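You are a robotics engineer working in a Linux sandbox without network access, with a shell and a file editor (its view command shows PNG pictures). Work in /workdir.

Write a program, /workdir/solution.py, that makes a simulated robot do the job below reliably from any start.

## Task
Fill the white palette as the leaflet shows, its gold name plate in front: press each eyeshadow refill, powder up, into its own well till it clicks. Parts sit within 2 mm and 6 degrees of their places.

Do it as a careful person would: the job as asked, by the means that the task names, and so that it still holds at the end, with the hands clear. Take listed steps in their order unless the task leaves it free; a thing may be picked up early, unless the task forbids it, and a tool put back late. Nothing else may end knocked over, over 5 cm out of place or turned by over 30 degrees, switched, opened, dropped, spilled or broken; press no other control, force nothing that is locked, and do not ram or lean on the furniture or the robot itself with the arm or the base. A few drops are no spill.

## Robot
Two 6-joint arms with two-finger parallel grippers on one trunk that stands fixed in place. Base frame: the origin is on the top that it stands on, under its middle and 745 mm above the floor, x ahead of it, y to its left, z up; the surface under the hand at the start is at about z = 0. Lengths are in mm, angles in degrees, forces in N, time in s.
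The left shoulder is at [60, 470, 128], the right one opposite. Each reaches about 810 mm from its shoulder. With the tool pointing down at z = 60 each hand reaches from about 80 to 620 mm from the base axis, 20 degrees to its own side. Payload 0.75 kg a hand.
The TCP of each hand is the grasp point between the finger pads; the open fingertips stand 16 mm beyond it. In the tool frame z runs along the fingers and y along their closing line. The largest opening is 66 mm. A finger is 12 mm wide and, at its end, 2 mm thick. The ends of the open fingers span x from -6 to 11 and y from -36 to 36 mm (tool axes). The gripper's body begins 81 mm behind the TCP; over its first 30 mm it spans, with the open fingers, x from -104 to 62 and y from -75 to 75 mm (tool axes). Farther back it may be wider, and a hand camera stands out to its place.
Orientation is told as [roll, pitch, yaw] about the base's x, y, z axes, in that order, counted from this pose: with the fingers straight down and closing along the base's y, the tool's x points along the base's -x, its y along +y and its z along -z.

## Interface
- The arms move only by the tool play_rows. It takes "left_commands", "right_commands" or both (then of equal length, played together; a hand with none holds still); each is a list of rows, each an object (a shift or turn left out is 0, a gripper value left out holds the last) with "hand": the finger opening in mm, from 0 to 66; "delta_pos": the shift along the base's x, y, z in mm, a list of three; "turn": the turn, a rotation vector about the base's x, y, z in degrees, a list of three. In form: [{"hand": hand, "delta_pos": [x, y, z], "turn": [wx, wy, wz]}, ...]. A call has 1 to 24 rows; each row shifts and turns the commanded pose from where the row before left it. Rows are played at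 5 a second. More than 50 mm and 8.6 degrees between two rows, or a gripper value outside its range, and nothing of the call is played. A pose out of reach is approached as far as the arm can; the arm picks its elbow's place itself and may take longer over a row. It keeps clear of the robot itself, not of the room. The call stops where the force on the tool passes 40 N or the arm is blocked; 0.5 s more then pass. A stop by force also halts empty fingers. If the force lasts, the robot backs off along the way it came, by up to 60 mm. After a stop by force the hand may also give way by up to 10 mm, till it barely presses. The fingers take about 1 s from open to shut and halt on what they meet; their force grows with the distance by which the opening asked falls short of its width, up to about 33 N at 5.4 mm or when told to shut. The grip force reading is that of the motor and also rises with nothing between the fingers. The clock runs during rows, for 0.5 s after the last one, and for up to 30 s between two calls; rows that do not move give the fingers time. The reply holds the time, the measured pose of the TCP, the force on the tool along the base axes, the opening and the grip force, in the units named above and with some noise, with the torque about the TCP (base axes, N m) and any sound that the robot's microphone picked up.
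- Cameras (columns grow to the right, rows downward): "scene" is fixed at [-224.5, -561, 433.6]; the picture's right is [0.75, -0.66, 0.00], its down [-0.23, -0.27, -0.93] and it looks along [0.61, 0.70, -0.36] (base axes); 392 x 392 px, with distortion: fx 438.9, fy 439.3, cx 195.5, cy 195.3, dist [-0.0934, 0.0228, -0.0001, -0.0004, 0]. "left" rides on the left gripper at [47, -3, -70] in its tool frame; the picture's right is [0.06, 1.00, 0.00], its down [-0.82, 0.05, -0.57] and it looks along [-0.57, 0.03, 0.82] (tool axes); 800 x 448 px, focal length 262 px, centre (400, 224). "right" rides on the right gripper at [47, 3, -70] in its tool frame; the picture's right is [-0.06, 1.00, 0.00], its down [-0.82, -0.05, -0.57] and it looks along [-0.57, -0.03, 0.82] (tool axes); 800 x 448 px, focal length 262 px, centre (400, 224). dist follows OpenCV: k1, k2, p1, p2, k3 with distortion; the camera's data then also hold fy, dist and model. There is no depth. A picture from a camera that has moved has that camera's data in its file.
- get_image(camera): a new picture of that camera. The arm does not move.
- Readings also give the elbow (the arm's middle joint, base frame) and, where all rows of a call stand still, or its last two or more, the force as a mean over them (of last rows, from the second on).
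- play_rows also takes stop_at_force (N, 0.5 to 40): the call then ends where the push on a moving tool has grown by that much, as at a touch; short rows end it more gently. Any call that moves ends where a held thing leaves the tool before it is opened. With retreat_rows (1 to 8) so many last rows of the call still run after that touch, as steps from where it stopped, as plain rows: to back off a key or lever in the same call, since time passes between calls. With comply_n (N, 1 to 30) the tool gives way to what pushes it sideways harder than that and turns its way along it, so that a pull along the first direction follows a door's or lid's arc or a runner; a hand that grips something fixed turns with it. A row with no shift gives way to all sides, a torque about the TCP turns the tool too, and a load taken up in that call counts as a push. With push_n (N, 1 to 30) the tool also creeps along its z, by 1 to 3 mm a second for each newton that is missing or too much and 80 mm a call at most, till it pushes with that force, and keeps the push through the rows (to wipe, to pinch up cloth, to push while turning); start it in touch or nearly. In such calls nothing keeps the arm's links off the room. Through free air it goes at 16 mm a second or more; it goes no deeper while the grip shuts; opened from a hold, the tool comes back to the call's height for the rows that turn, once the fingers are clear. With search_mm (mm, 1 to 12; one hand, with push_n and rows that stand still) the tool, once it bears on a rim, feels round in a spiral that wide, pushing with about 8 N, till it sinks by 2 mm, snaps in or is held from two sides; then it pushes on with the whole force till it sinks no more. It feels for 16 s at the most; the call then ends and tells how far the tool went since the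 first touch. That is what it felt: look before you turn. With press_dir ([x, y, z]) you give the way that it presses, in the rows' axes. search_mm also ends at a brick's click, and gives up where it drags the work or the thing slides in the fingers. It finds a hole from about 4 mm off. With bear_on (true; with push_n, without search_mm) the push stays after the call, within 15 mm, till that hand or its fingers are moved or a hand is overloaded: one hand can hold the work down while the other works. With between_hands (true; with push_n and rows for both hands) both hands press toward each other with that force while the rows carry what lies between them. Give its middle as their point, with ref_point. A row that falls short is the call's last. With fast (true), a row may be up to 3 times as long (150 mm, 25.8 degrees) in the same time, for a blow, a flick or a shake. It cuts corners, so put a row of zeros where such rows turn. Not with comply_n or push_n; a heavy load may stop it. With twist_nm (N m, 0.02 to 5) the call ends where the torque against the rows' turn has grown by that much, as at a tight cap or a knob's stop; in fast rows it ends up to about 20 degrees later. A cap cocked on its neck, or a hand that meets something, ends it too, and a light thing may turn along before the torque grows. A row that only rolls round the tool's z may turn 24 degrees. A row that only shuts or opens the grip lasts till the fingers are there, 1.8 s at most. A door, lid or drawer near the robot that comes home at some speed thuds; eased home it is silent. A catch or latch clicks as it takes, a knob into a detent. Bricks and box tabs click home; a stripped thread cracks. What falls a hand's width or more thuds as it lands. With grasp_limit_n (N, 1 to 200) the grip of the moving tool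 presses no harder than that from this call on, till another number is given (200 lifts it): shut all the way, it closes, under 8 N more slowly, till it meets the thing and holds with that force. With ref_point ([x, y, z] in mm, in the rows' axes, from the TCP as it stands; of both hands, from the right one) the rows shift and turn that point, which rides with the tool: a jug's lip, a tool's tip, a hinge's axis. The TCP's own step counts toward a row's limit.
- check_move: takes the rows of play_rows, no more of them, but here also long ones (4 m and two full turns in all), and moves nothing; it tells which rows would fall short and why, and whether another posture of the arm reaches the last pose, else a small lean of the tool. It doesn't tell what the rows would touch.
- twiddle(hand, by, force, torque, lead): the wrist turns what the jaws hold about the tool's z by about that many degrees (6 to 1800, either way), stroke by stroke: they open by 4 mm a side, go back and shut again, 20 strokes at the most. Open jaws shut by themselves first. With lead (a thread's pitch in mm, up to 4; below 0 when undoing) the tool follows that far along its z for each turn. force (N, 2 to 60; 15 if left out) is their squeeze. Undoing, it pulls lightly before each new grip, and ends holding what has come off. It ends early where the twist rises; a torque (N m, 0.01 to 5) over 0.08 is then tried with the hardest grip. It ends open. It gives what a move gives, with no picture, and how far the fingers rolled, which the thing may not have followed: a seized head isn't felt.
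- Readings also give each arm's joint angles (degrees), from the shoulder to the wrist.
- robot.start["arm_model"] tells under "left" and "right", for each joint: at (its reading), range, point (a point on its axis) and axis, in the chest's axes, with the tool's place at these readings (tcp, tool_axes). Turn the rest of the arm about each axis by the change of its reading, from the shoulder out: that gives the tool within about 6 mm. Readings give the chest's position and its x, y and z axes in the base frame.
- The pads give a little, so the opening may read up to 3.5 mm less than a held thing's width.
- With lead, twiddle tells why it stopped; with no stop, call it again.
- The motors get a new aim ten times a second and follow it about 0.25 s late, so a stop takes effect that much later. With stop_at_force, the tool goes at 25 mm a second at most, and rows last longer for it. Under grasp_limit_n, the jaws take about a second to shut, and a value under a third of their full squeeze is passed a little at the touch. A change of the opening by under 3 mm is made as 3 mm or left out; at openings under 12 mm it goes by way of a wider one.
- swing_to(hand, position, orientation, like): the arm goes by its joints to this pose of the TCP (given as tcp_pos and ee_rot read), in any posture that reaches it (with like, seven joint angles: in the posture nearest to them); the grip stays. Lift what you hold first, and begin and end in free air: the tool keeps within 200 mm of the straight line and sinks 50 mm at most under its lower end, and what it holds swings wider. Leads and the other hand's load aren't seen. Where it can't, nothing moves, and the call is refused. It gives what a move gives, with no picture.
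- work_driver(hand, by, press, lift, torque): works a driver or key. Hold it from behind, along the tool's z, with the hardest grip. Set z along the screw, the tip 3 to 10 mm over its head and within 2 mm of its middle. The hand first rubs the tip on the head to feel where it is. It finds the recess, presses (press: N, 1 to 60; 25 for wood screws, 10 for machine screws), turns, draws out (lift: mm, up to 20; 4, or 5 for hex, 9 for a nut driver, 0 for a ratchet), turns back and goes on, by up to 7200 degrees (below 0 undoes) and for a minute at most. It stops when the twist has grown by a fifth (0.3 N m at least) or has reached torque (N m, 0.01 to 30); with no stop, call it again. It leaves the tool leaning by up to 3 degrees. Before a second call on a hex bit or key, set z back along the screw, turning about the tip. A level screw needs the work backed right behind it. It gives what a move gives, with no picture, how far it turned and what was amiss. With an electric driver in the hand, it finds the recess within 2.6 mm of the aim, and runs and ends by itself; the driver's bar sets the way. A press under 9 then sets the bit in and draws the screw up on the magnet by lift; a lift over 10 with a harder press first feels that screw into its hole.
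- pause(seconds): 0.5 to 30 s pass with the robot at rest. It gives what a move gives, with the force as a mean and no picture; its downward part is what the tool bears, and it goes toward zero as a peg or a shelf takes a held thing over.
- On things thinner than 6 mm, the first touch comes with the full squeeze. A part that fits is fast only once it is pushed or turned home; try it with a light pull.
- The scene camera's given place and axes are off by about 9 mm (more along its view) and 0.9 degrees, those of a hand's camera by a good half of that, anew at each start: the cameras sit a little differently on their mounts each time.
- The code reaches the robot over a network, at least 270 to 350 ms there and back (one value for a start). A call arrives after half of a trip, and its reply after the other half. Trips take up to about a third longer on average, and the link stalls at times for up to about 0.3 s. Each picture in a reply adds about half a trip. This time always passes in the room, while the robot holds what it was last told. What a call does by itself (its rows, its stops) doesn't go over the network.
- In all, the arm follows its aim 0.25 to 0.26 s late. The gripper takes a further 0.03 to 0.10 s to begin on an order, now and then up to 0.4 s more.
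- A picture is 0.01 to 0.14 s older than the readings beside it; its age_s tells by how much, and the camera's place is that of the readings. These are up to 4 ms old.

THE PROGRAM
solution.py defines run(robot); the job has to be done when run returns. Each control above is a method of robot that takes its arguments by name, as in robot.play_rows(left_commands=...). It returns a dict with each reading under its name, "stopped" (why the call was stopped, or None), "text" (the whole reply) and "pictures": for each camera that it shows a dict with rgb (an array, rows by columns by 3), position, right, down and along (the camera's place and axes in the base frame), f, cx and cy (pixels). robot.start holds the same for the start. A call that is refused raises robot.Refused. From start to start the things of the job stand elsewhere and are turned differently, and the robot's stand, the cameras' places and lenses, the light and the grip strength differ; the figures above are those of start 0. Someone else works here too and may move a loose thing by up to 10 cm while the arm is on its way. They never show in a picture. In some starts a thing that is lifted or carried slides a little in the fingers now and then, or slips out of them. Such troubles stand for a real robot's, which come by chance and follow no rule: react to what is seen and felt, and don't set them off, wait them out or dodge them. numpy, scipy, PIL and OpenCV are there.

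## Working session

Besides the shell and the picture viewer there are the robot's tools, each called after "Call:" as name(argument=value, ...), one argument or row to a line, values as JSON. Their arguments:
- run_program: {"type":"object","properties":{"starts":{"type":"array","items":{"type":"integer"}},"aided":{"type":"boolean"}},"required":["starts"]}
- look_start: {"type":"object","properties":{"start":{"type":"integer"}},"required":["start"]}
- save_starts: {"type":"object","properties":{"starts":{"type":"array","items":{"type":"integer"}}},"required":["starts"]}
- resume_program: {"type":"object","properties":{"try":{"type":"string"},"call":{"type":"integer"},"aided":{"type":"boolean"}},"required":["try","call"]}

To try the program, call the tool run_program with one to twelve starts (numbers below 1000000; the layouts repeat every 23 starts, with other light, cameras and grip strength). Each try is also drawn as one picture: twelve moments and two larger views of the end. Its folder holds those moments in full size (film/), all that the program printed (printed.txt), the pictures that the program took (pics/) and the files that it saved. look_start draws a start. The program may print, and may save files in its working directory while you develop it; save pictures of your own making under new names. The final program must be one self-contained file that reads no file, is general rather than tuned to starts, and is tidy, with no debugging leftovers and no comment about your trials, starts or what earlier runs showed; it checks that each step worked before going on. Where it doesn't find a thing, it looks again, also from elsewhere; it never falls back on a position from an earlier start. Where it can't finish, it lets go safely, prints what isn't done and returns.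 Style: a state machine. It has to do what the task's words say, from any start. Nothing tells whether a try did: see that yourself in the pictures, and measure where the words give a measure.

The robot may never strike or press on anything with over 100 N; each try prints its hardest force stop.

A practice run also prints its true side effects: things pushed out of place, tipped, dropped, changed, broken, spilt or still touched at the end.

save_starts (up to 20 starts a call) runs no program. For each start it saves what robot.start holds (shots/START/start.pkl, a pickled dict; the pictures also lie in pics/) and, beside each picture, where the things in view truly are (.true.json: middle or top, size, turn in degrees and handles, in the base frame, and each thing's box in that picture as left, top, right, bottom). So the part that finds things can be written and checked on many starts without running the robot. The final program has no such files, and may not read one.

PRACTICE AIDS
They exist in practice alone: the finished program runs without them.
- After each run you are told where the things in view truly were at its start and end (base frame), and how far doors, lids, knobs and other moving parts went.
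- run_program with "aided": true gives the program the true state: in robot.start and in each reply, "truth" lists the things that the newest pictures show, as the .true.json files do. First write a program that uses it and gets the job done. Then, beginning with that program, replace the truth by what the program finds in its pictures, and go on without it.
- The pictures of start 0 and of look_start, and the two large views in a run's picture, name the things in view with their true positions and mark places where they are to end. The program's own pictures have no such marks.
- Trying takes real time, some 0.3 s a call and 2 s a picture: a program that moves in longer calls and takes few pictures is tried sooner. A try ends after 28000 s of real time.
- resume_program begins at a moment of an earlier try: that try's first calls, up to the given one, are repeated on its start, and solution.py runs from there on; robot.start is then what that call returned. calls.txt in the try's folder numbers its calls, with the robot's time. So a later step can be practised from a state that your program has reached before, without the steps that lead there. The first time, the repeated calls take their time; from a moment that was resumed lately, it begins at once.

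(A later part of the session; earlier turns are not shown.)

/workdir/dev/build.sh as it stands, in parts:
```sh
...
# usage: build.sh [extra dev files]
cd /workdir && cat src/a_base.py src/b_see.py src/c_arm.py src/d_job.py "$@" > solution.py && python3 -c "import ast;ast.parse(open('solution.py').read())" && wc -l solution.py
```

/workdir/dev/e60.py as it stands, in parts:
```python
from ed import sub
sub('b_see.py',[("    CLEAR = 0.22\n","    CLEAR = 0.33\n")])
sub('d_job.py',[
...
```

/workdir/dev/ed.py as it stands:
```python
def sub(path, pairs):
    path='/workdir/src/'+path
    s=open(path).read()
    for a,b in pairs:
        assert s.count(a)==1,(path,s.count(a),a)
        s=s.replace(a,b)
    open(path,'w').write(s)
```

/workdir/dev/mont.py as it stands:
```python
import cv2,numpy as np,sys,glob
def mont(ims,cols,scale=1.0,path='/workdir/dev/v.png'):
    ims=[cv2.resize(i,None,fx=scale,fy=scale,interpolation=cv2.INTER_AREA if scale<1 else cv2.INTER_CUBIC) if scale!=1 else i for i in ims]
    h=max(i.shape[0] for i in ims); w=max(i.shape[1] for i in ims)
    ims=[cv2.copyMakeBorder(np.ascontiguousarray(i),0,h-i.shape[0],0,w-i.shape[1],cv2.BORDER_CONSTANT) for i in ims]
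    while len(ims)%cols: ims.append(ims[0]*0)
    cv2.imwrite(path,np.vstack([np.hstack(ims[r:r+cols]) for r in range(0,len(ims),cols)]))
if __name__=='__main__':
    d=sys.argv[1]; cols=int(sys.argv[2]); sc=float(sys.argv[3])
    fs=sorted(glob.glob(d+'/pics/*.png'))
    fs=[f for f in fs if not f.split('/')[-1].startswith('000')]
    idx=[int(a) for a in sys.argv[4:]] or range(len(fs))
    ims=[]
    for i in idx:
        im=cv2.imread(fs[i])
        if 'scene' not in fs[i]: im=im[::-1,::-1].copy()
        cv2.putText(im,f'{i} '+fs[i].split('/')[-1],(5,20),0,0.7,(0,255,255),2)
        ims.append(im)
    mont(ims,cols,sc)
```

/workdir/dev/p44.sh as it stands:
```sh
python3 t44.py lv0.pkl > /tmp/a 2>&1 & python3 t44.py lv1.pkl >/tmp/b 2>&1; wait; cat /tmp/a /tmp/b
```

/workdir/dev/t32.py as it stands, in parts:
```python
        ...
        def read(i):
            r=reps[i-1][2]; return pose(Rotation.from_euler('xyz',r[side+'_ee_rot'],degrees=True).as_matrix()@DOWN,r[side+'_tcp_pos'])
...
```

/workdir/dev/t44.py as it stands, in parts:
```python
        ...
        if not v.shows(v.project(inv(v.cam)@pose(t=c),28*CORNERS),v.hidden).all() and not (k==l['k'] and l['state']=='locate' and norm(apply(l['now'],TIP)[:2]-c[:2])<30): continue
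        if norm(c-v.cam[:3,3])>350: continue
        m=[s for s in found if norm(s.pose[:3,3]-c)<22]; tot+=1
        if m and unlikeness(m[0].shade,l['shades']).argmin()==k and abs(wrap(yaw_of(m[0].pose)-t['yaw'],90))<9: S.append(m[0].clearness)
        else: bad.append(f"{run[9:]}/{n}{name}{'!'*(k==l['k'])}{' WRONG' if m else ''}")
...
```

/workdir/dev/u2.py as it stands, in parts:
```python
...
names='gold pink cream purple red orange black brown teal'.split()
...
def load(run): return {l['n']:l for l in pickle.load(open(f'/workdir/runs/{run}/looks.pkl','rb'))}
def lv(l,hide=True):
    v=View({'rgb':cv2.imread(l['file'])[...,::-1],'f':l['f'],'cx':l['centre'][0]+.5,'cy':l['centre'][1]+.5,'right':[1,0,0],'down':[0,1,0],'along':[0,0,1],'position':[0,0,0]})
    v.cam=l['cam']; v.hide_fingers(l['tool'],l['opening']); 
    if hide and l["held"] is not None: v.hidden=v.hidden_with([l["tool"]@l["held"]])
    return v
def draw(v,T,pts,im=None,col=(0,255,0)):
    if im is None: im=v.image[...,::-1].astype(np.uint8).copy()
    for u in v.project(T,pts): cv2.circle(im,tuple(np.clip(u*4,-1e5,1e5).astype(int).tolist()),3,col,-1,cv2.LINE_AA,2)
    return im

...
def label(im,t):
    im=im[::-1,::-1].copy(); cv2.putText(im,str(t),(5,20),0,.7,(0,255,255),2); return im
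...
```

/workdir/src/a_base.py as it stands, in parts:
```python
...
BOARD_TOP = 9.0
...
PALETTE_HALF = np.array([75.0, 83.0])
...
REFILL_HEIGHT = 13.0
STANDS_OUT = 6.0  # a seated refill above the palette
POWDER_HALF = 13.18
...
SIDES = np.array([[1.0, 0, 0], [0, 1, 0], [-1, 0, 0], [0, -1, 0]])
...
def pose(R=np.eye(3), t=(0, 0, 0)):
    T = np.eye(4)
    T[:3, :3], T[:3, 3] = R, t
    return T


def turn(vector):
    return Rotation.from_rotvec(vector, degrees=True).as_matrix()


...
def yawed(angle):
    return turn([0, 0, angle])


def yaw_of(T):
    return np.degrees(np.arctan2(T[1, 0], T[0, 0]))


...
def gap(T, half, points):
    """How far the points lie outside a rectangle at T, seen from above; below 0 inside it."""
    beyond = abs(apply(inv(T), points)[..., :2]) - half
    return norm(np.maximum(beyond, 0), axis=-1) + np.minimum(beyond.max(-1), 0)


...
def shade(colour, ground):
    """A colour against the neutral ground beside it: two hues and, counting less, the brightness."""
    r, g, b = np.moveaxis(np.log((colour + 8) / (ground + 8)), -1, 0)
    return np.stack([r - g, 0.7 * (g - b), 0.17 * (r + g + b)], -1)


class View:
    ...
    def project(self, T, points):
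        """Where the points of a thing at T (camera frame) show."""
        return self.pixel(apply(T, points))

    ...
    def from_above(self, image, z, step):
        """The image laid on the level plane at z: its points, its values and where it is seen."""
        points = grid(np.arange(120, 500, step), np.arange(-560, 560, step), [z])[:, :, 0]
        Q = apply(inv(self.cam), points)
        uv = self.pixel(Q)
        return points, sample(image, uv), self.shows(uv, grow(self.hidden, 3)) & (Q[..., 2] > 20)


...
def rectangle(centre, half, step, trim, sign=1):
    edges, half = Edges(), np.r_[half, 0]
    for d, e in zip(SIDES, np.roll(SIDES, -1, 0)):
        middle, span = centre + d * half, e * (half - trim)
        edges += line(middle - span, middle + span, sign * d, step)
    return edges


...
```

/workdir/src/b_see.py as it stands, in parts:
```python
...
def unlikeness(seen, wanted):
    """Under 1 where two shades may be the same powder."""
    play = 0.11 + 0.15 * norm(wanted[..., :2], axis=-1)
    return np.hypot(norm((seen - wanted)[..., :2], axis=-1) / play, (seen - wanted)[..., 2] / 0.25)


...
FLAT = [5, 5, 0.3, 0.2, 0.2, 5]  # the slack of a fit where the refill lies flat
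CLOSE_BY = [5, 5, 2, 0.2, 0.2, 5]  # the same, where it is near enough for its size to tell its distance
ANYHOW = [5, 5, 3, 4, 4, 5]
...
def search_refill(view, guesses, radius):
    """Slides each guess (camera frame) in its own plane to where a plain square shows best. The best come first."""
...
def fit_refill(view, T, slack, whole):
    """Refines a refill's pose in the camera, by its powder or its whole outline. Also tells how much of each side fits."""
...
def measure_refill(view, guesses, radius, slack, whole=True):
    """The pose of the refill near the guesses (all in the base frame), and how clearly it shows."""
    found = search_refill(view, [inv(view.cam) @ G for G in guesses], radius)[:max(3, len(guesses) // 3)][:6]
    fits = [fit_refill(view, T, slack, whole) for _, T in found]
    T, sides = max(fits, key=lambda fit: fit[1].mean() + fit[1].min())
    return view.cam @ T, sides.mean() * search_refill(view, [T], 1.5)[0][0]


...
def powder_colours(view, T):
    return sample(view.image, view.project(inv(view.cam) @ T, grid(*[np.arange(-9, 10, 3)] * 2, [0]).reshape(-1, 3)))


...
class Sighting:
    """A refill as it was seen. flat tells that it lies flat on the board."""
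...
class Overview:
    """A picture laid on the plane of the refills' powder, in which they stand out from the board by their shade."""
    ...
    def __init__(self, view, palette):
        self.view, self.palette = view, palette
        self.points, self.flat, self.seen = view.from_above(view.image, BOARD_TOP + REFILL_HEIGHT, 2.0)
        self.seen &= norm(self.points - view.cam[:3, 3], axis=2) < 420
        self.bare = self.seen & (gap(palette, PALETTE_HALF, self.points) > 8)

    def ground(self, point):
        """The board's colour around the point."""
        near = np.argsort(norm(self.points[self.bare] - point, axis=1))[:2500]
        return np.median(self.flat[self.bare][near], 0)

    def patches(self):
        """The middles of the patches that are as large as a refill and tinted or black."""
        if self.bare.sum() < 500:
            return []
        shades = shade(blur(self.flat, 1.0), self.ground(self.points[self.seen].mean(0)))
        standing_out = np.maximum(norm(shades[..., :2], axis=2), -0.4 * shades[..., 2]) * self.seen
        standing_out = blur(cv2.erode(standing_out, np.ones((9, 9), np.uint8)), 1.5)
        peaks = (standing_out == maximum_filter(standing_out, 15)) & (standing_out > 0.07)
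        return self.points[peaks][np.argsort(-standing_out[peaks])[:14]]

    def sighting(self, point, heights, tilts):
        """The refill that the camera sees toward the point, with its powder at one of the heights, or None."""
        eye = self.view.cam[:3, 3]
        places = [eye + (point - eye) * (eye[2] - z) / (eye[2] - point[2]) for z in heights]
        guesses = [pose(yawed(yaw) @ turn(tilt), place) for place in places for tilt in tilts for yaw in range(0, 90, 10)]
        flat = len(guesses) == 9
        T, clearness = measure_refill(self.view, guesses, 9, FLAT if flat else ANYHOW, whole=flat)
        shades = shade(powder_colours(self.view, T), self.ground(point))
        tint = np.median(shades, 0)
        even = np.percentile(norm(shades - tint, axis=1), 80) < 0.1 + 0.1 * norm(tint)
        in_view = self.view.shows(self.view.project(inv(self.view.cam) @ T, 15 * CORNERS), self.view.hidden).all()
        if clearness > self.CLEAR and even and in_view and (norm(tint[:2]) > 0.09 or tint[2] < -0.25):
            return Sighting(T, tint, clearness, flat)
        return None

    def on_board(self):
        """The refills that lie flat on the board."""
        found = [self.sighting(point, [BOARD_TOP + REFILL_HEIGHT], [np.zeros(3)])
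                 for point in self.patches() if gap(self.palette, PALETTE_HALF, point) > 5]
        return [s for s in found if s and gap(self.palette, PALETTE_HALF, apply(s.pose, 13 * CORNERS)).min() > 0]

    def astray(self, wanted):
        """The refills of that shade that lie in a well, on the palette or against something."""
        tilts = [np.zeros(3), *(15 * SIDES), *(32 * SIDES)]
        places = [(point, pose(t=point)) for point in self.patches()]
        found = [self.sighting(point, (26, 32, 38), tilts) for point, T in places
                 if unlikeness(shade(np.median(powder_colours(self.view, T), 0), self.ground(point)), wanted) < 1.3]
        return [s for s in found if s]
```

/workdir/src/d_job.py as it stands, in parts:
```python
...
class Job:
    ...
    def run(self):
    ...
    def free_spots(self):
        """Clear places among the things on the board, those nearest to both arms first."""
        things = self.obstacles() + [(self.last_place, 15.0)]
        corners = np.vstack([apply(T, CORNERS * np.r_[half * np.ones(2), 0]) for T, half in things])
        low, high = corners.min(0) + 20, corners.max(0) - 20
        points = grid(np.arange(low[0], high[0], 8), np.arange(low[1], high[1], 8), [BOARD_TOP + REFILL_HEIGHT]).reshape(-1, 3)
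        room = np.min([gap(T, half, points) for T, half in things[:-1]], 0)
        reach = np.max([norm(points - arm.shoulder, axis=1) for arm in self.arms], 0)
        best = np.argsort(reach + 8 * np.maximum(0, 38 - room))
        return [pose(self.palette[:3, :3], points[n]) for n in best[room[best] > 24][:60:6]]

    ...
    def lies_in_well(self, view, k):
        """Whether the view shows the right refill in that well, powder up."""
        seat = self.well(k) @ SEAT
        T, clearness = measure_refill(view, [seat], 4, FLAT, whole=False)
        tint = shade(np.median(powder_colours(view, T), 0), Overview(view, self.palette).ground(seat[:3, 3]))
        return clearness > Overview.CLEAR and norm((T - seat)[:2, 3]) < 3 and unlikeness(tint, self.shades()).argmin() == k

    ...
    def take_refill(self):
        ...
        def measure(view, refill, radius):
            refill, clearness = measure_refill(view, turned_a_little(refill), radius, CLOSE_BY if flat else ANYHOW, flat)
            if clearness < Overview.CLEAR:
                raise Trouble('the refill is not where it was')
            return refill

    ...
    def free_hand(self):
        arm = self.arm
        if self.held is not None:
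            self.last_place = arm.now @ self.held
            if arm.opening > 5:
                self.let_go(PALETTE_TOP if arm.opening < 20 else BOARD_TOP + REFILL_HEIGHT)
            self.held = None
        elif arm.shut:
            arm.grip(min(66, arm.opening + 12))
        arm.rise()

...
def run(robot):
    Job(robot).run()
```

```bash
cd /workdir/dev; cat > t48.py <<'E'
from u2 import *
ims=[]
for l in pickle.load(open('lv1.pkl','rb'))+pickle.load(open('lv0.pkl','rb')):
    if (l['run'][4:],l['n']) in (('start8',12),('start58',208)):
        v=lv(l); O=Overview(v,l['palette']); im=None
        print(l['state'],l['palette'][:3,3],{n:t['centre'] for n,t in l['truth'].items()})
        for s in O.on_board():
            im=draw(v,inv(v.cam)@s.pose,rectangle(np.zeros(3),(13.2,13.2),2,0).points,im); print(s.pose[:3,3],s.clearness,names[unlikeness(s.shade,l['shades']).argmin()])
        if im is None: im=v.image[...,::-1].astype(np.uint8)
        ims.append(label(im,l['n']))
cv2.imwrite('v.png',np.vstack(ims))
E
python3 t48.py
```

```text
locate [308.13  52.44  25.  ] {'white refill palette': [297.0, 60.0, 17.0], 'cream eyeshadow refill': [365.0, -165.0, 16.0], 'pink eyeshadow refill': [245.0, 215.0, 16.0], 'gold eyeshadow refill': [309.0, -148.0, 16.0], 'orange eyeshadow refill': [365.0, 285.0, 16.0], 'red eyeshadow refill': [365.0, 215.0, 16.0], 'purple eyeshadow refill': [245.0, -165.0, 16.0], 'teal eyeshadow refill': [245.0, 285.0, 16.0], 'brown eyeshadow refill': [368.0, -84.0, 16.0], 'black eyeshadow refill': [305.0, 250.0, 16.0], 'grey work board': [325.0, 60.0, 5.0], 'palette leaflet': [592.0, 60.0, 133.0]}
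[378.9  171.83  21.81] 0.5857097821933889 red
[264.86 178.24  22.09] 0.6233413263600682 pink
[268.13 211.53  22.21] 0.37833906874198825 pink
[369.33 -96.14  21.81] 1.067946060010536 brown
[323.75 208.84  22.07] 0.9706041113415699 black
locate [298.2  -56.34  25.  ] {'white refill palette': [289.0, -54.0, 17.0], 'cream eyeshadow refill': [342.0, -7.0, 25.0], 'pink eyeshadow refill': [343.0, -53.0, 25.0], 'gold eyeshadow refill': [344.0, -99.0, 25.0], 'orange eyeshadow refill': [296.0, -8.0, 25.0], 'red eyeshadow refill': [297.0, -54.0, 25.0], 'purple eyeshadow refill': [298.0, -100.0, 25.0], 'teal eyeshadow refill': [245.0, 185.0, 16.0], 'brown eyeshadow refill': [251.0, -55.0, 25.0], 'black eyeshadow refill': [252.0, -101.0, 25.0], 'grey work board': [325.0, -40.0, 5.0], 'palette leaflet': [592.0, -40.0, 133.0], 'green stem holder': [150.0, -40.0, -318.0], 'brown work board': [250.0, -40.0, -345.0]}
```

View /workdir/dev/v.png

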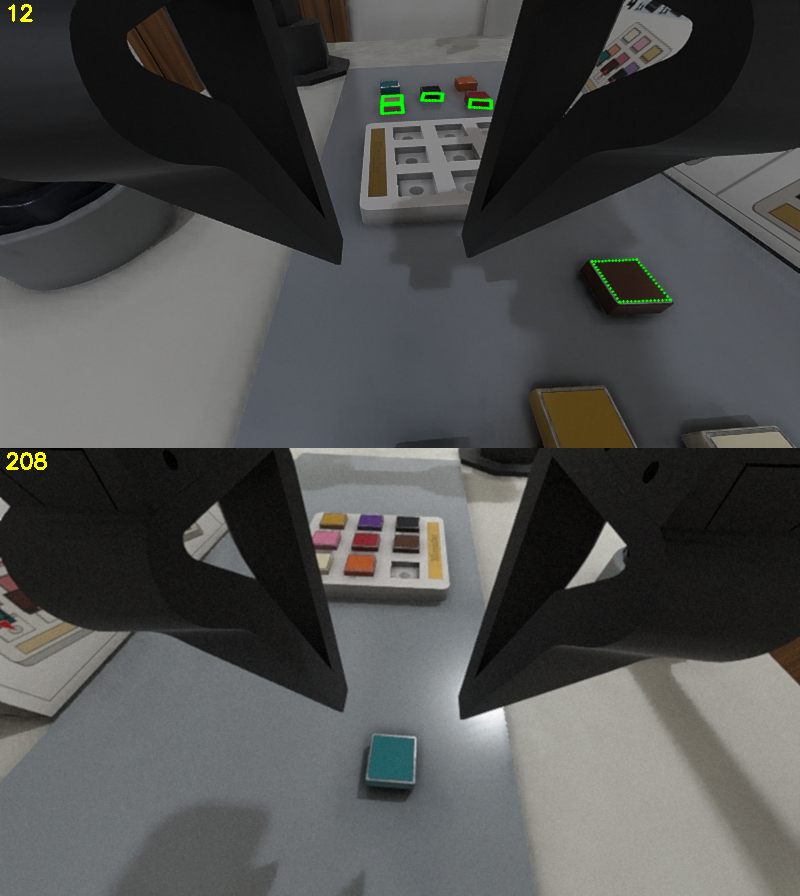

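```bash
cd /workdir/dev; cat > t49.py <<'E'
from u2 import *
ims=[]
for l in pickle.load(open('lv0.pkl','rb')):
    if (l['run'][4:],l['n']) in (('start58',215),('start58',208)):
        v=lv(l); O=Overview(v,l['palette'])
        print(v.cam[:3,3],np.round(O.patches()))
        p=min(O.patches(),key=lambda p:norm(p-[245,185,22]))
        guesses=[pose(yawed(y),p) for y in range(0,90,10)]
        f=search_refill(v,[inv(v.cam)@G for G in guesses],9)
        print([(round(float(s),2),round(yaw_of(v.cam@T))) for s,T in f])
        for s,T in f[:3]:
            T2,sides=fit_refill(v,T,FLAT,True); print(sides,(v.cam@T2)[:3,3],yaw_of(v.cam@T2),search_refill(v,[T2],1.5)[0][0])
            T3,sides=fit_refill(v,T,[5,5,10,.2,.2,5],True); print('  free',sides,(v.cam@T3)[:3,3],yaw_of(v.cam@T3),search_refill(v,[T3],1.5)[0][0])
            c=v.project(T,[0,0,0]).astype(int); big=cv2.resize(v.image[c[1]-50:c[1]+50,c[0]-50:c[0]+50,::-1].astype(np.uint8),None,fx=4,fy=4,interpolation=cv2.INTER_CUBIC)
            for TT,col in((T,(0,0,255)),(T2,(0,255,0))):
                for u in v.project(TT,rectangle(np.zeros(3),(13.2,13.2),2,0).points): cv2.circle(big,tuple(((u-c+50.5)*4).astype(int).tolist()),1,col,-1)
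            ims.append(big)
cv2.imwrite('v.png',np.vstack([np.hstack(ims[:3]),np.hstack(ims[3:])]))
E
python3 t49.py
```

```text
[234.4  232.85 179.99] [[ 310.  -72.   22.]
 [ 306.  -22.   22.]
 [ 362. -118.   22.]
 [ 244.  182.   22.]
 [ 314. -122.   22.]
 [ 354.  -68.   22.]
 [ 262.  -76.   22.]
 [ 266. -124.   22.]
 [ 230.  -82.   22.]
 [ 242.   28.   22.]
 [ 266.   30.   22.]
 [ 302.   32.   22.]
 [ 286.   32.   22.]
 [ 226.  -28.   22.]]
[(0.42, 0), (0.39, 10), (0.29, 80), (0.16, 20), (0.14, 70), (0.11, 40), (0.11, 60), (0.08, 30), (0.07, 50)]
[0. 1. 1. 0.] [243.39 180.65  21.69] 2.9591954832376435 0.4895195633528848
  free [1. 1. 1. 1.] [243.18 179.2   15.61] 2.753552981688295 1.398869733156765
[1. 1. 0. 0.] [242.31 180.65  21.82] 2.8065249821709424 0.5573607503093914
  free [1. 1. 1. 1.] [243.18 179.19  15.6 ] 2.8022906281852435 1.4029046295688659
[0.5  0.65 0.3  0.55] [242.73 182.19  22.11] 83.18127837786888 0.34600679359499387
  free [0.55 0.55 0.55 0.55] [242.99 183.23  27.17] 83.4434132561755 -0.058579908703828065
[223.86 198.88 205.27] [[ 244.  182.   22.]
 [ 264.  -70.   22.]
 [ 270. -118.   22.]
 [ 232.  -66.   22.]
 [ 230.  -42.   22.]
 [ 228.  -18.   22.]
 [ 234.  -90.   22.]
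 [ 236. -112.   22.]
 [ 186.  368.   22.]
 [ 264.   28.   22.]
 [ 256.  398.   22.]
 [ 254.  382.   22.]
 [ 258.  348.   22.]
 [ 232.  358.   22.]]
[(0.71, 10), (0.7, 0), (0.43, 80), (0.31, 20), (0.17, 70), (0.16, 30), (0.07, 40), (0.05, 60), (0.05, 50)]
[0.2 1.  1.  0. ] [244.84 180.84  21.67] 3.9554820094742924 0.7656856629357305
  free [1. 1. 1. 1.] [245.11 180.68  15.24] 3.7711000762791316 1.4054636498424702
[0.25 1.   1.   0.  ] [244.83 180.85  21.67] 3.8238374499507333 0.7561612521332988
  free [1. 1. 1. 1.] [245.11 180.68  15.24] 3.731089600466879 1.4053090174580238
[0.55 0.5  0.65 0.5 ] [244.42 182.79  21.91] 81.98039145184877 0.47615805020885893
  free [0.65 0.5  0.5  0.5 ] [244.53 182.69  19.56] 81.65565619686879 0.5997224779132092
```

View /workdir/dev/v.png

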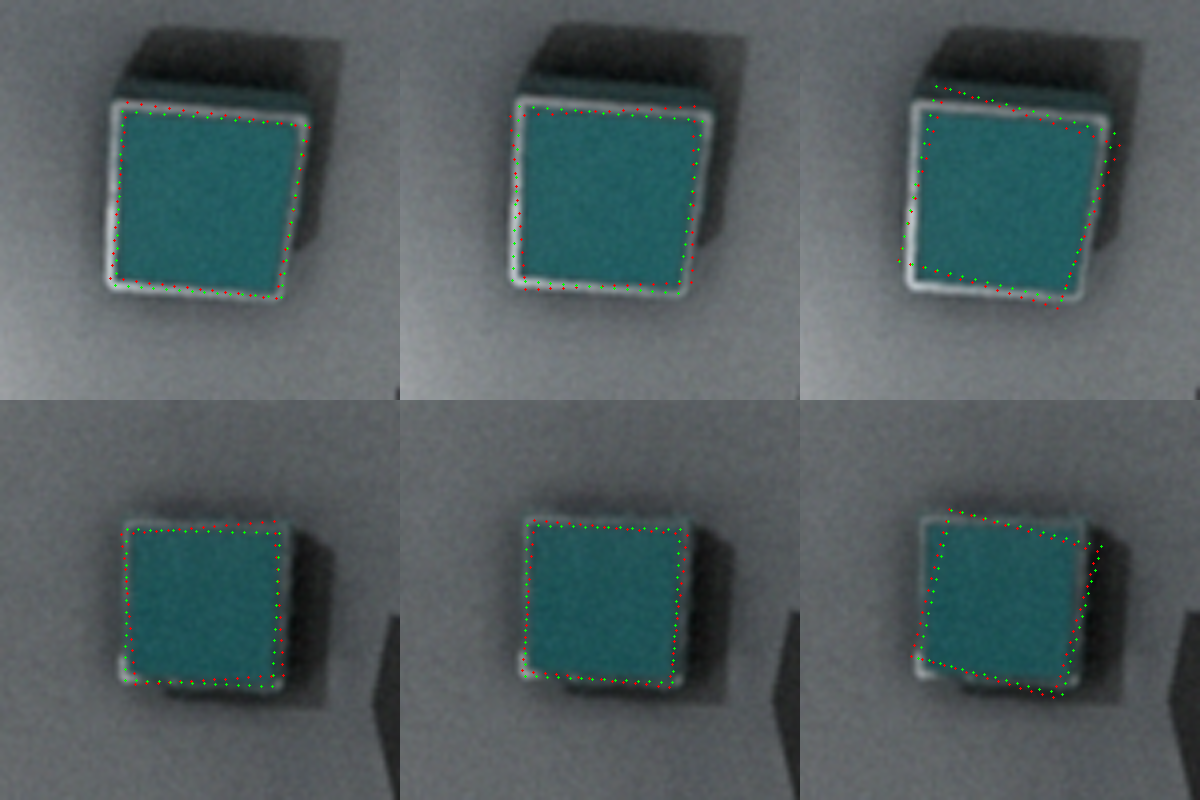

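```bash
cd /workdir/dev; cat > e61.py <<'E'
from ed import sub
sub('b_see.py',[("T, clearness = measure_refill(self.view, guesses, 9, FLAT if flat else ANYHOW, whole=flat)","T, clearness = measure_refill(self.view, guesses, 9, CLOSE_BY if flat else ANYHOW, whole=flat)"),
("""        self.seen &= norm(self.points - view.cam[:3, 3], axis=2) < 420
""","""        self.seen &= norm(self.points - view.cam[:3, 3], axis=2) < min(420, 2 * view.cam[2, 3] - 30)
""")])
E
PYTHONPATH=. python3 e61.py
python3 - <<'E'
s=open('t44.py').read()
s=s.replace("if norm(c-v.cam[:3,3])>350: continue","if norm(c-v.cam[:3,3])>min(350,2*v.cam[2,3]-60): continue").replace("S.append(m[0].clearness)","S.append(m[0].clearness); Z.append((round(float(m[0].pose[2,3]),1),run[9:],n,name,round(norm(c-v.cam[:3,3]))))").replace("S=[];","S=[];Z=[];")
s+="\nZ.sort(); print(Z[:6],Z[-6:],np.percentile([z[0] for z in Z],[5,25,50,75,95]))\n"
open('t44.py','w').write(s)
E
sh p44.sh
```

```text
155 156 48s [0.59 0.64 0.88 1.13 1.45] ['58/137black'] extra []
[(13.1, '13', 41, 'teal', 214), (14.2, '36', 32, 'teal', 191), (15.8, '58', 215, 'teal', 185), (15.9, '4', 57, 'teal', 209), (15.9, '58', 208, 'teal', 165), (16.0, '4', 19, 'red', 259)] [(26.0, '4', 33, 'gold', 164), (26.0, '58', 6, 'pink', 240), (26.2, '13', 3, 'gold', 240), (26.5, '36', 3, 'gold', 233), (27.7, '36', 6, 'pink', 243), (29.0, '39', 6, 'pink', 246)] [16.8  20.3  21.6  22.7  25.05]
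170 170 45s [0.58 0.74 0.91 1.12 1.48] [] extra []
[(16.6, '34', 9, 'red', 296), (17.3, '18', 6, 'red', 300), (17.5, '34', 76, 'purple', 216), (17.8, '8', 9, 'red', 286), (18.2, '18', 95, 'brown', 230), (18.3, '8', 88, 'purple', 208)] [(25.9, '18', 6, 'pink', 247), (26.3, '40', 9, 'teal', 246), (26.6, '7', 6, 'gold', 245), (27.0, '1', 3, 'gold', 232), (29.0, '8', 9, 'pink', 233), (30.1, '34', 76, 'cream', 161)] [19.64 21.12 22.   23.1  25.45]
```

```bash
cd /workdir/dev; cat > e62.py <<'E'
from ed import sub
sub('b_see.py',[("""    def sighting(self, point, heights, tilts):
        \"\"\"The refill that the camera sees toward the point, with its powder at one of the heights, or None.\"\"\"
        eye = self.view.cam[:3, 3]
        places = [eye + (point - eye) * (eye[2] - z) / (eye[2] - point[2]) for z in heights]
        guesses = [pose(yawed(yaw) @ turn(tilt), place) for place in places for tilt in tilts for yaw in range(0, 90, 10)]
        flat = len(guesses) == 9
""","""    def toward(self, point, z):
        \"\"\"Where the camera's ray through the point is at that height.\"\"\"
        eye = self.view.cam[:3, 3]
        return eye + (point - eye) * (eye[2] - z) / (eye[2] - point[2])

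    def sighting(self, point, flat):
        \"\"\"The refill that the camera sees toward the point, flat on the board or higher up and maybe tilted, or None.\"\"\"
        heights, tilts = ([LYING], [np.zeros(3)]) if flat else ((26, 32, 38), [np.zeros(3), *(15 * SIDES), *(32 * SIDES)])
        guesses = [pose(yawed(yaw) @ turn(tilt), self.toward(point, z))
                   for z in heights for tilt in tilts for yaw in range(0, 90, 10)]
"""),
("""        if clearness > self.CLEAR and even and in_view and (norm(tint[:2]) > 0.09 or tint[2] < -0.25):
            return Sighting(T, tint, clearness, flat)
        return None
""","""        if clearness < self.CLEAR or not even or not in_view or (norm(tint[:2]) < 0.09 and tint[2] > -0.25):
            return None
        if flat:  # neither its size in the picture nor the arm's reading tells the distance well
            T[:3, 3] = self.toward(T[:3, 3], (T[2, 3] + LYING) / 2)
        return Sighting(T, tint, clearness, flat)
"""),
("""        found = [self.sighting(point, [BOARD_TOP + REFILL_HEIGHT], [np.zeros(3)])
                 for point in self.patches() if gap(self.palette, PALETTE_HALF, point) > 5]
""","""        found = [self.sighting(point, True) for point in self.patches() if gap(self.palette, PALETTE_HALF, point) > 5]
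"""),
("""        tilts = [np.zeros(3), *(15 * SIDES), *(32 * SIDES)]
        places = [(point, pose(t=point)) for point in self.patches()]
        found = [self.sighting(point, (26, 32, 38), tilts) for point, T in places
                 if unlikeness(shade(np.median(powder_colours(self.view, T), 0), self.ground(point)), wanted) < 1.3]
        return [s for s in found if s]
""","""        found = [self.sighting(point, False) for point in self.patches() if unlikeness(self.tint(pose(t=point)), wanted) < 1.3]
        return [s for s in found if s]
"""),
("""    def patches(self):""","""    def tint(self, T):
        \"\"\"The shade of a powder at T.\"\"\"
        return shade(np.median(powder_colours(self.view, T), 0), self.ground(T[:3, 3]))

    def patches(self):"""),
("view.from_above(view.image, BOARD_TOP + REFILL_HEIGHT, 2.0)","view.from_above(view.image, LYING, 2.0)"),
("CLOSE_BY = [5, 5, 2, 0.2, 0.2, 5]  # the same, where it is near enough for its size to tell its distance","BY_SIZE = [5, 5, 2, 0.2, 0.2, 5]  # the same, where its size is to tell its distance"),
("9, CLOSE_BY if","9, BY_SIZE if"),
])
sub('a_base.py',[("STANDS_OUT = 6.0","LYING = BOARD_TOP + REFILL_HEIGHT  # the height of the powder of a refill on the board\nSTANDS_OUT = 6.0")])
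sub('d_job.py',[("radius, CLOSE_BY if","radius, BY_SIZE if"),
("[BOARD_TOP + REFILL_HEIGHT]).reshape","[LYING]).reshape"),
("else BOARD_TOP + REFILL_HEIGHT)","else LYING)"),
("tint = shade(np.median(powder_colours(view, T), 0), Overview(view, self.palette).ground(seat[:3, 3]))","tint = Overview(view, self.palette).tint(T)"),
])
E
PYTHONPATH=. python3 e62.py; sed -i 's/CLOSE_BY/BY_SIZE/g' t47.py; sh p44.sh; ./build.sh dev/spy.py; grep -n "CLOSE_BY" ../src/*.py
```

```text
155 156 43s [0.59 0.64 0.88 1.13 1.45] ['58/137black'] extra []
[(17.5, '13', 41, 'teal', 214), (18.1, '36', 32, 'teal', 191), (18.9, '4', 57, 'teal', 209), (18.9, '58', 215, 'teal', 185), (19.0, '13', 29, 'teal', 196), (19.0, '4', 19, 'red', 259)] [(24.0, '4', 33, 'gold', 164), (24.0, '58', 6, 'pink', 240), (24.1, '13', 3, 'gold', 240), (24.3, '36', 3, 'gold', 233), (24.8, '36', 6, 'pink', 243), (25.5, '39', 6, 'pink', 246)] [19.35 21.15 21.8  22.3  23.56]
170 170 38s [0.58 0.74 0.91 1.12 1.48] [] extra []
[(19.3, '34', 9, 'red', 296), (19.7, '18', 6, 'red', 300), (19.8, '34', 76, 'purple', 216), (19.9, '8', 9, 'red', 286), (20.1, '18', 95, 'brown', 230), (20.1, '8', 88, 'purple', 208)] [(23.9, '34', 218, 'teal', 168), (24.1, '40', 9, 'teal', 246), (24.3, '7', 6, 'gold', 245), (24.5, '1', 3, 'gold', 232), (25.5, '8', 9, 'pink', 233), (26.0, '34', 76, 'cream', 161)] [20.8  21.6  22.   22.58 23.7 ]
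1455 solution.py
```

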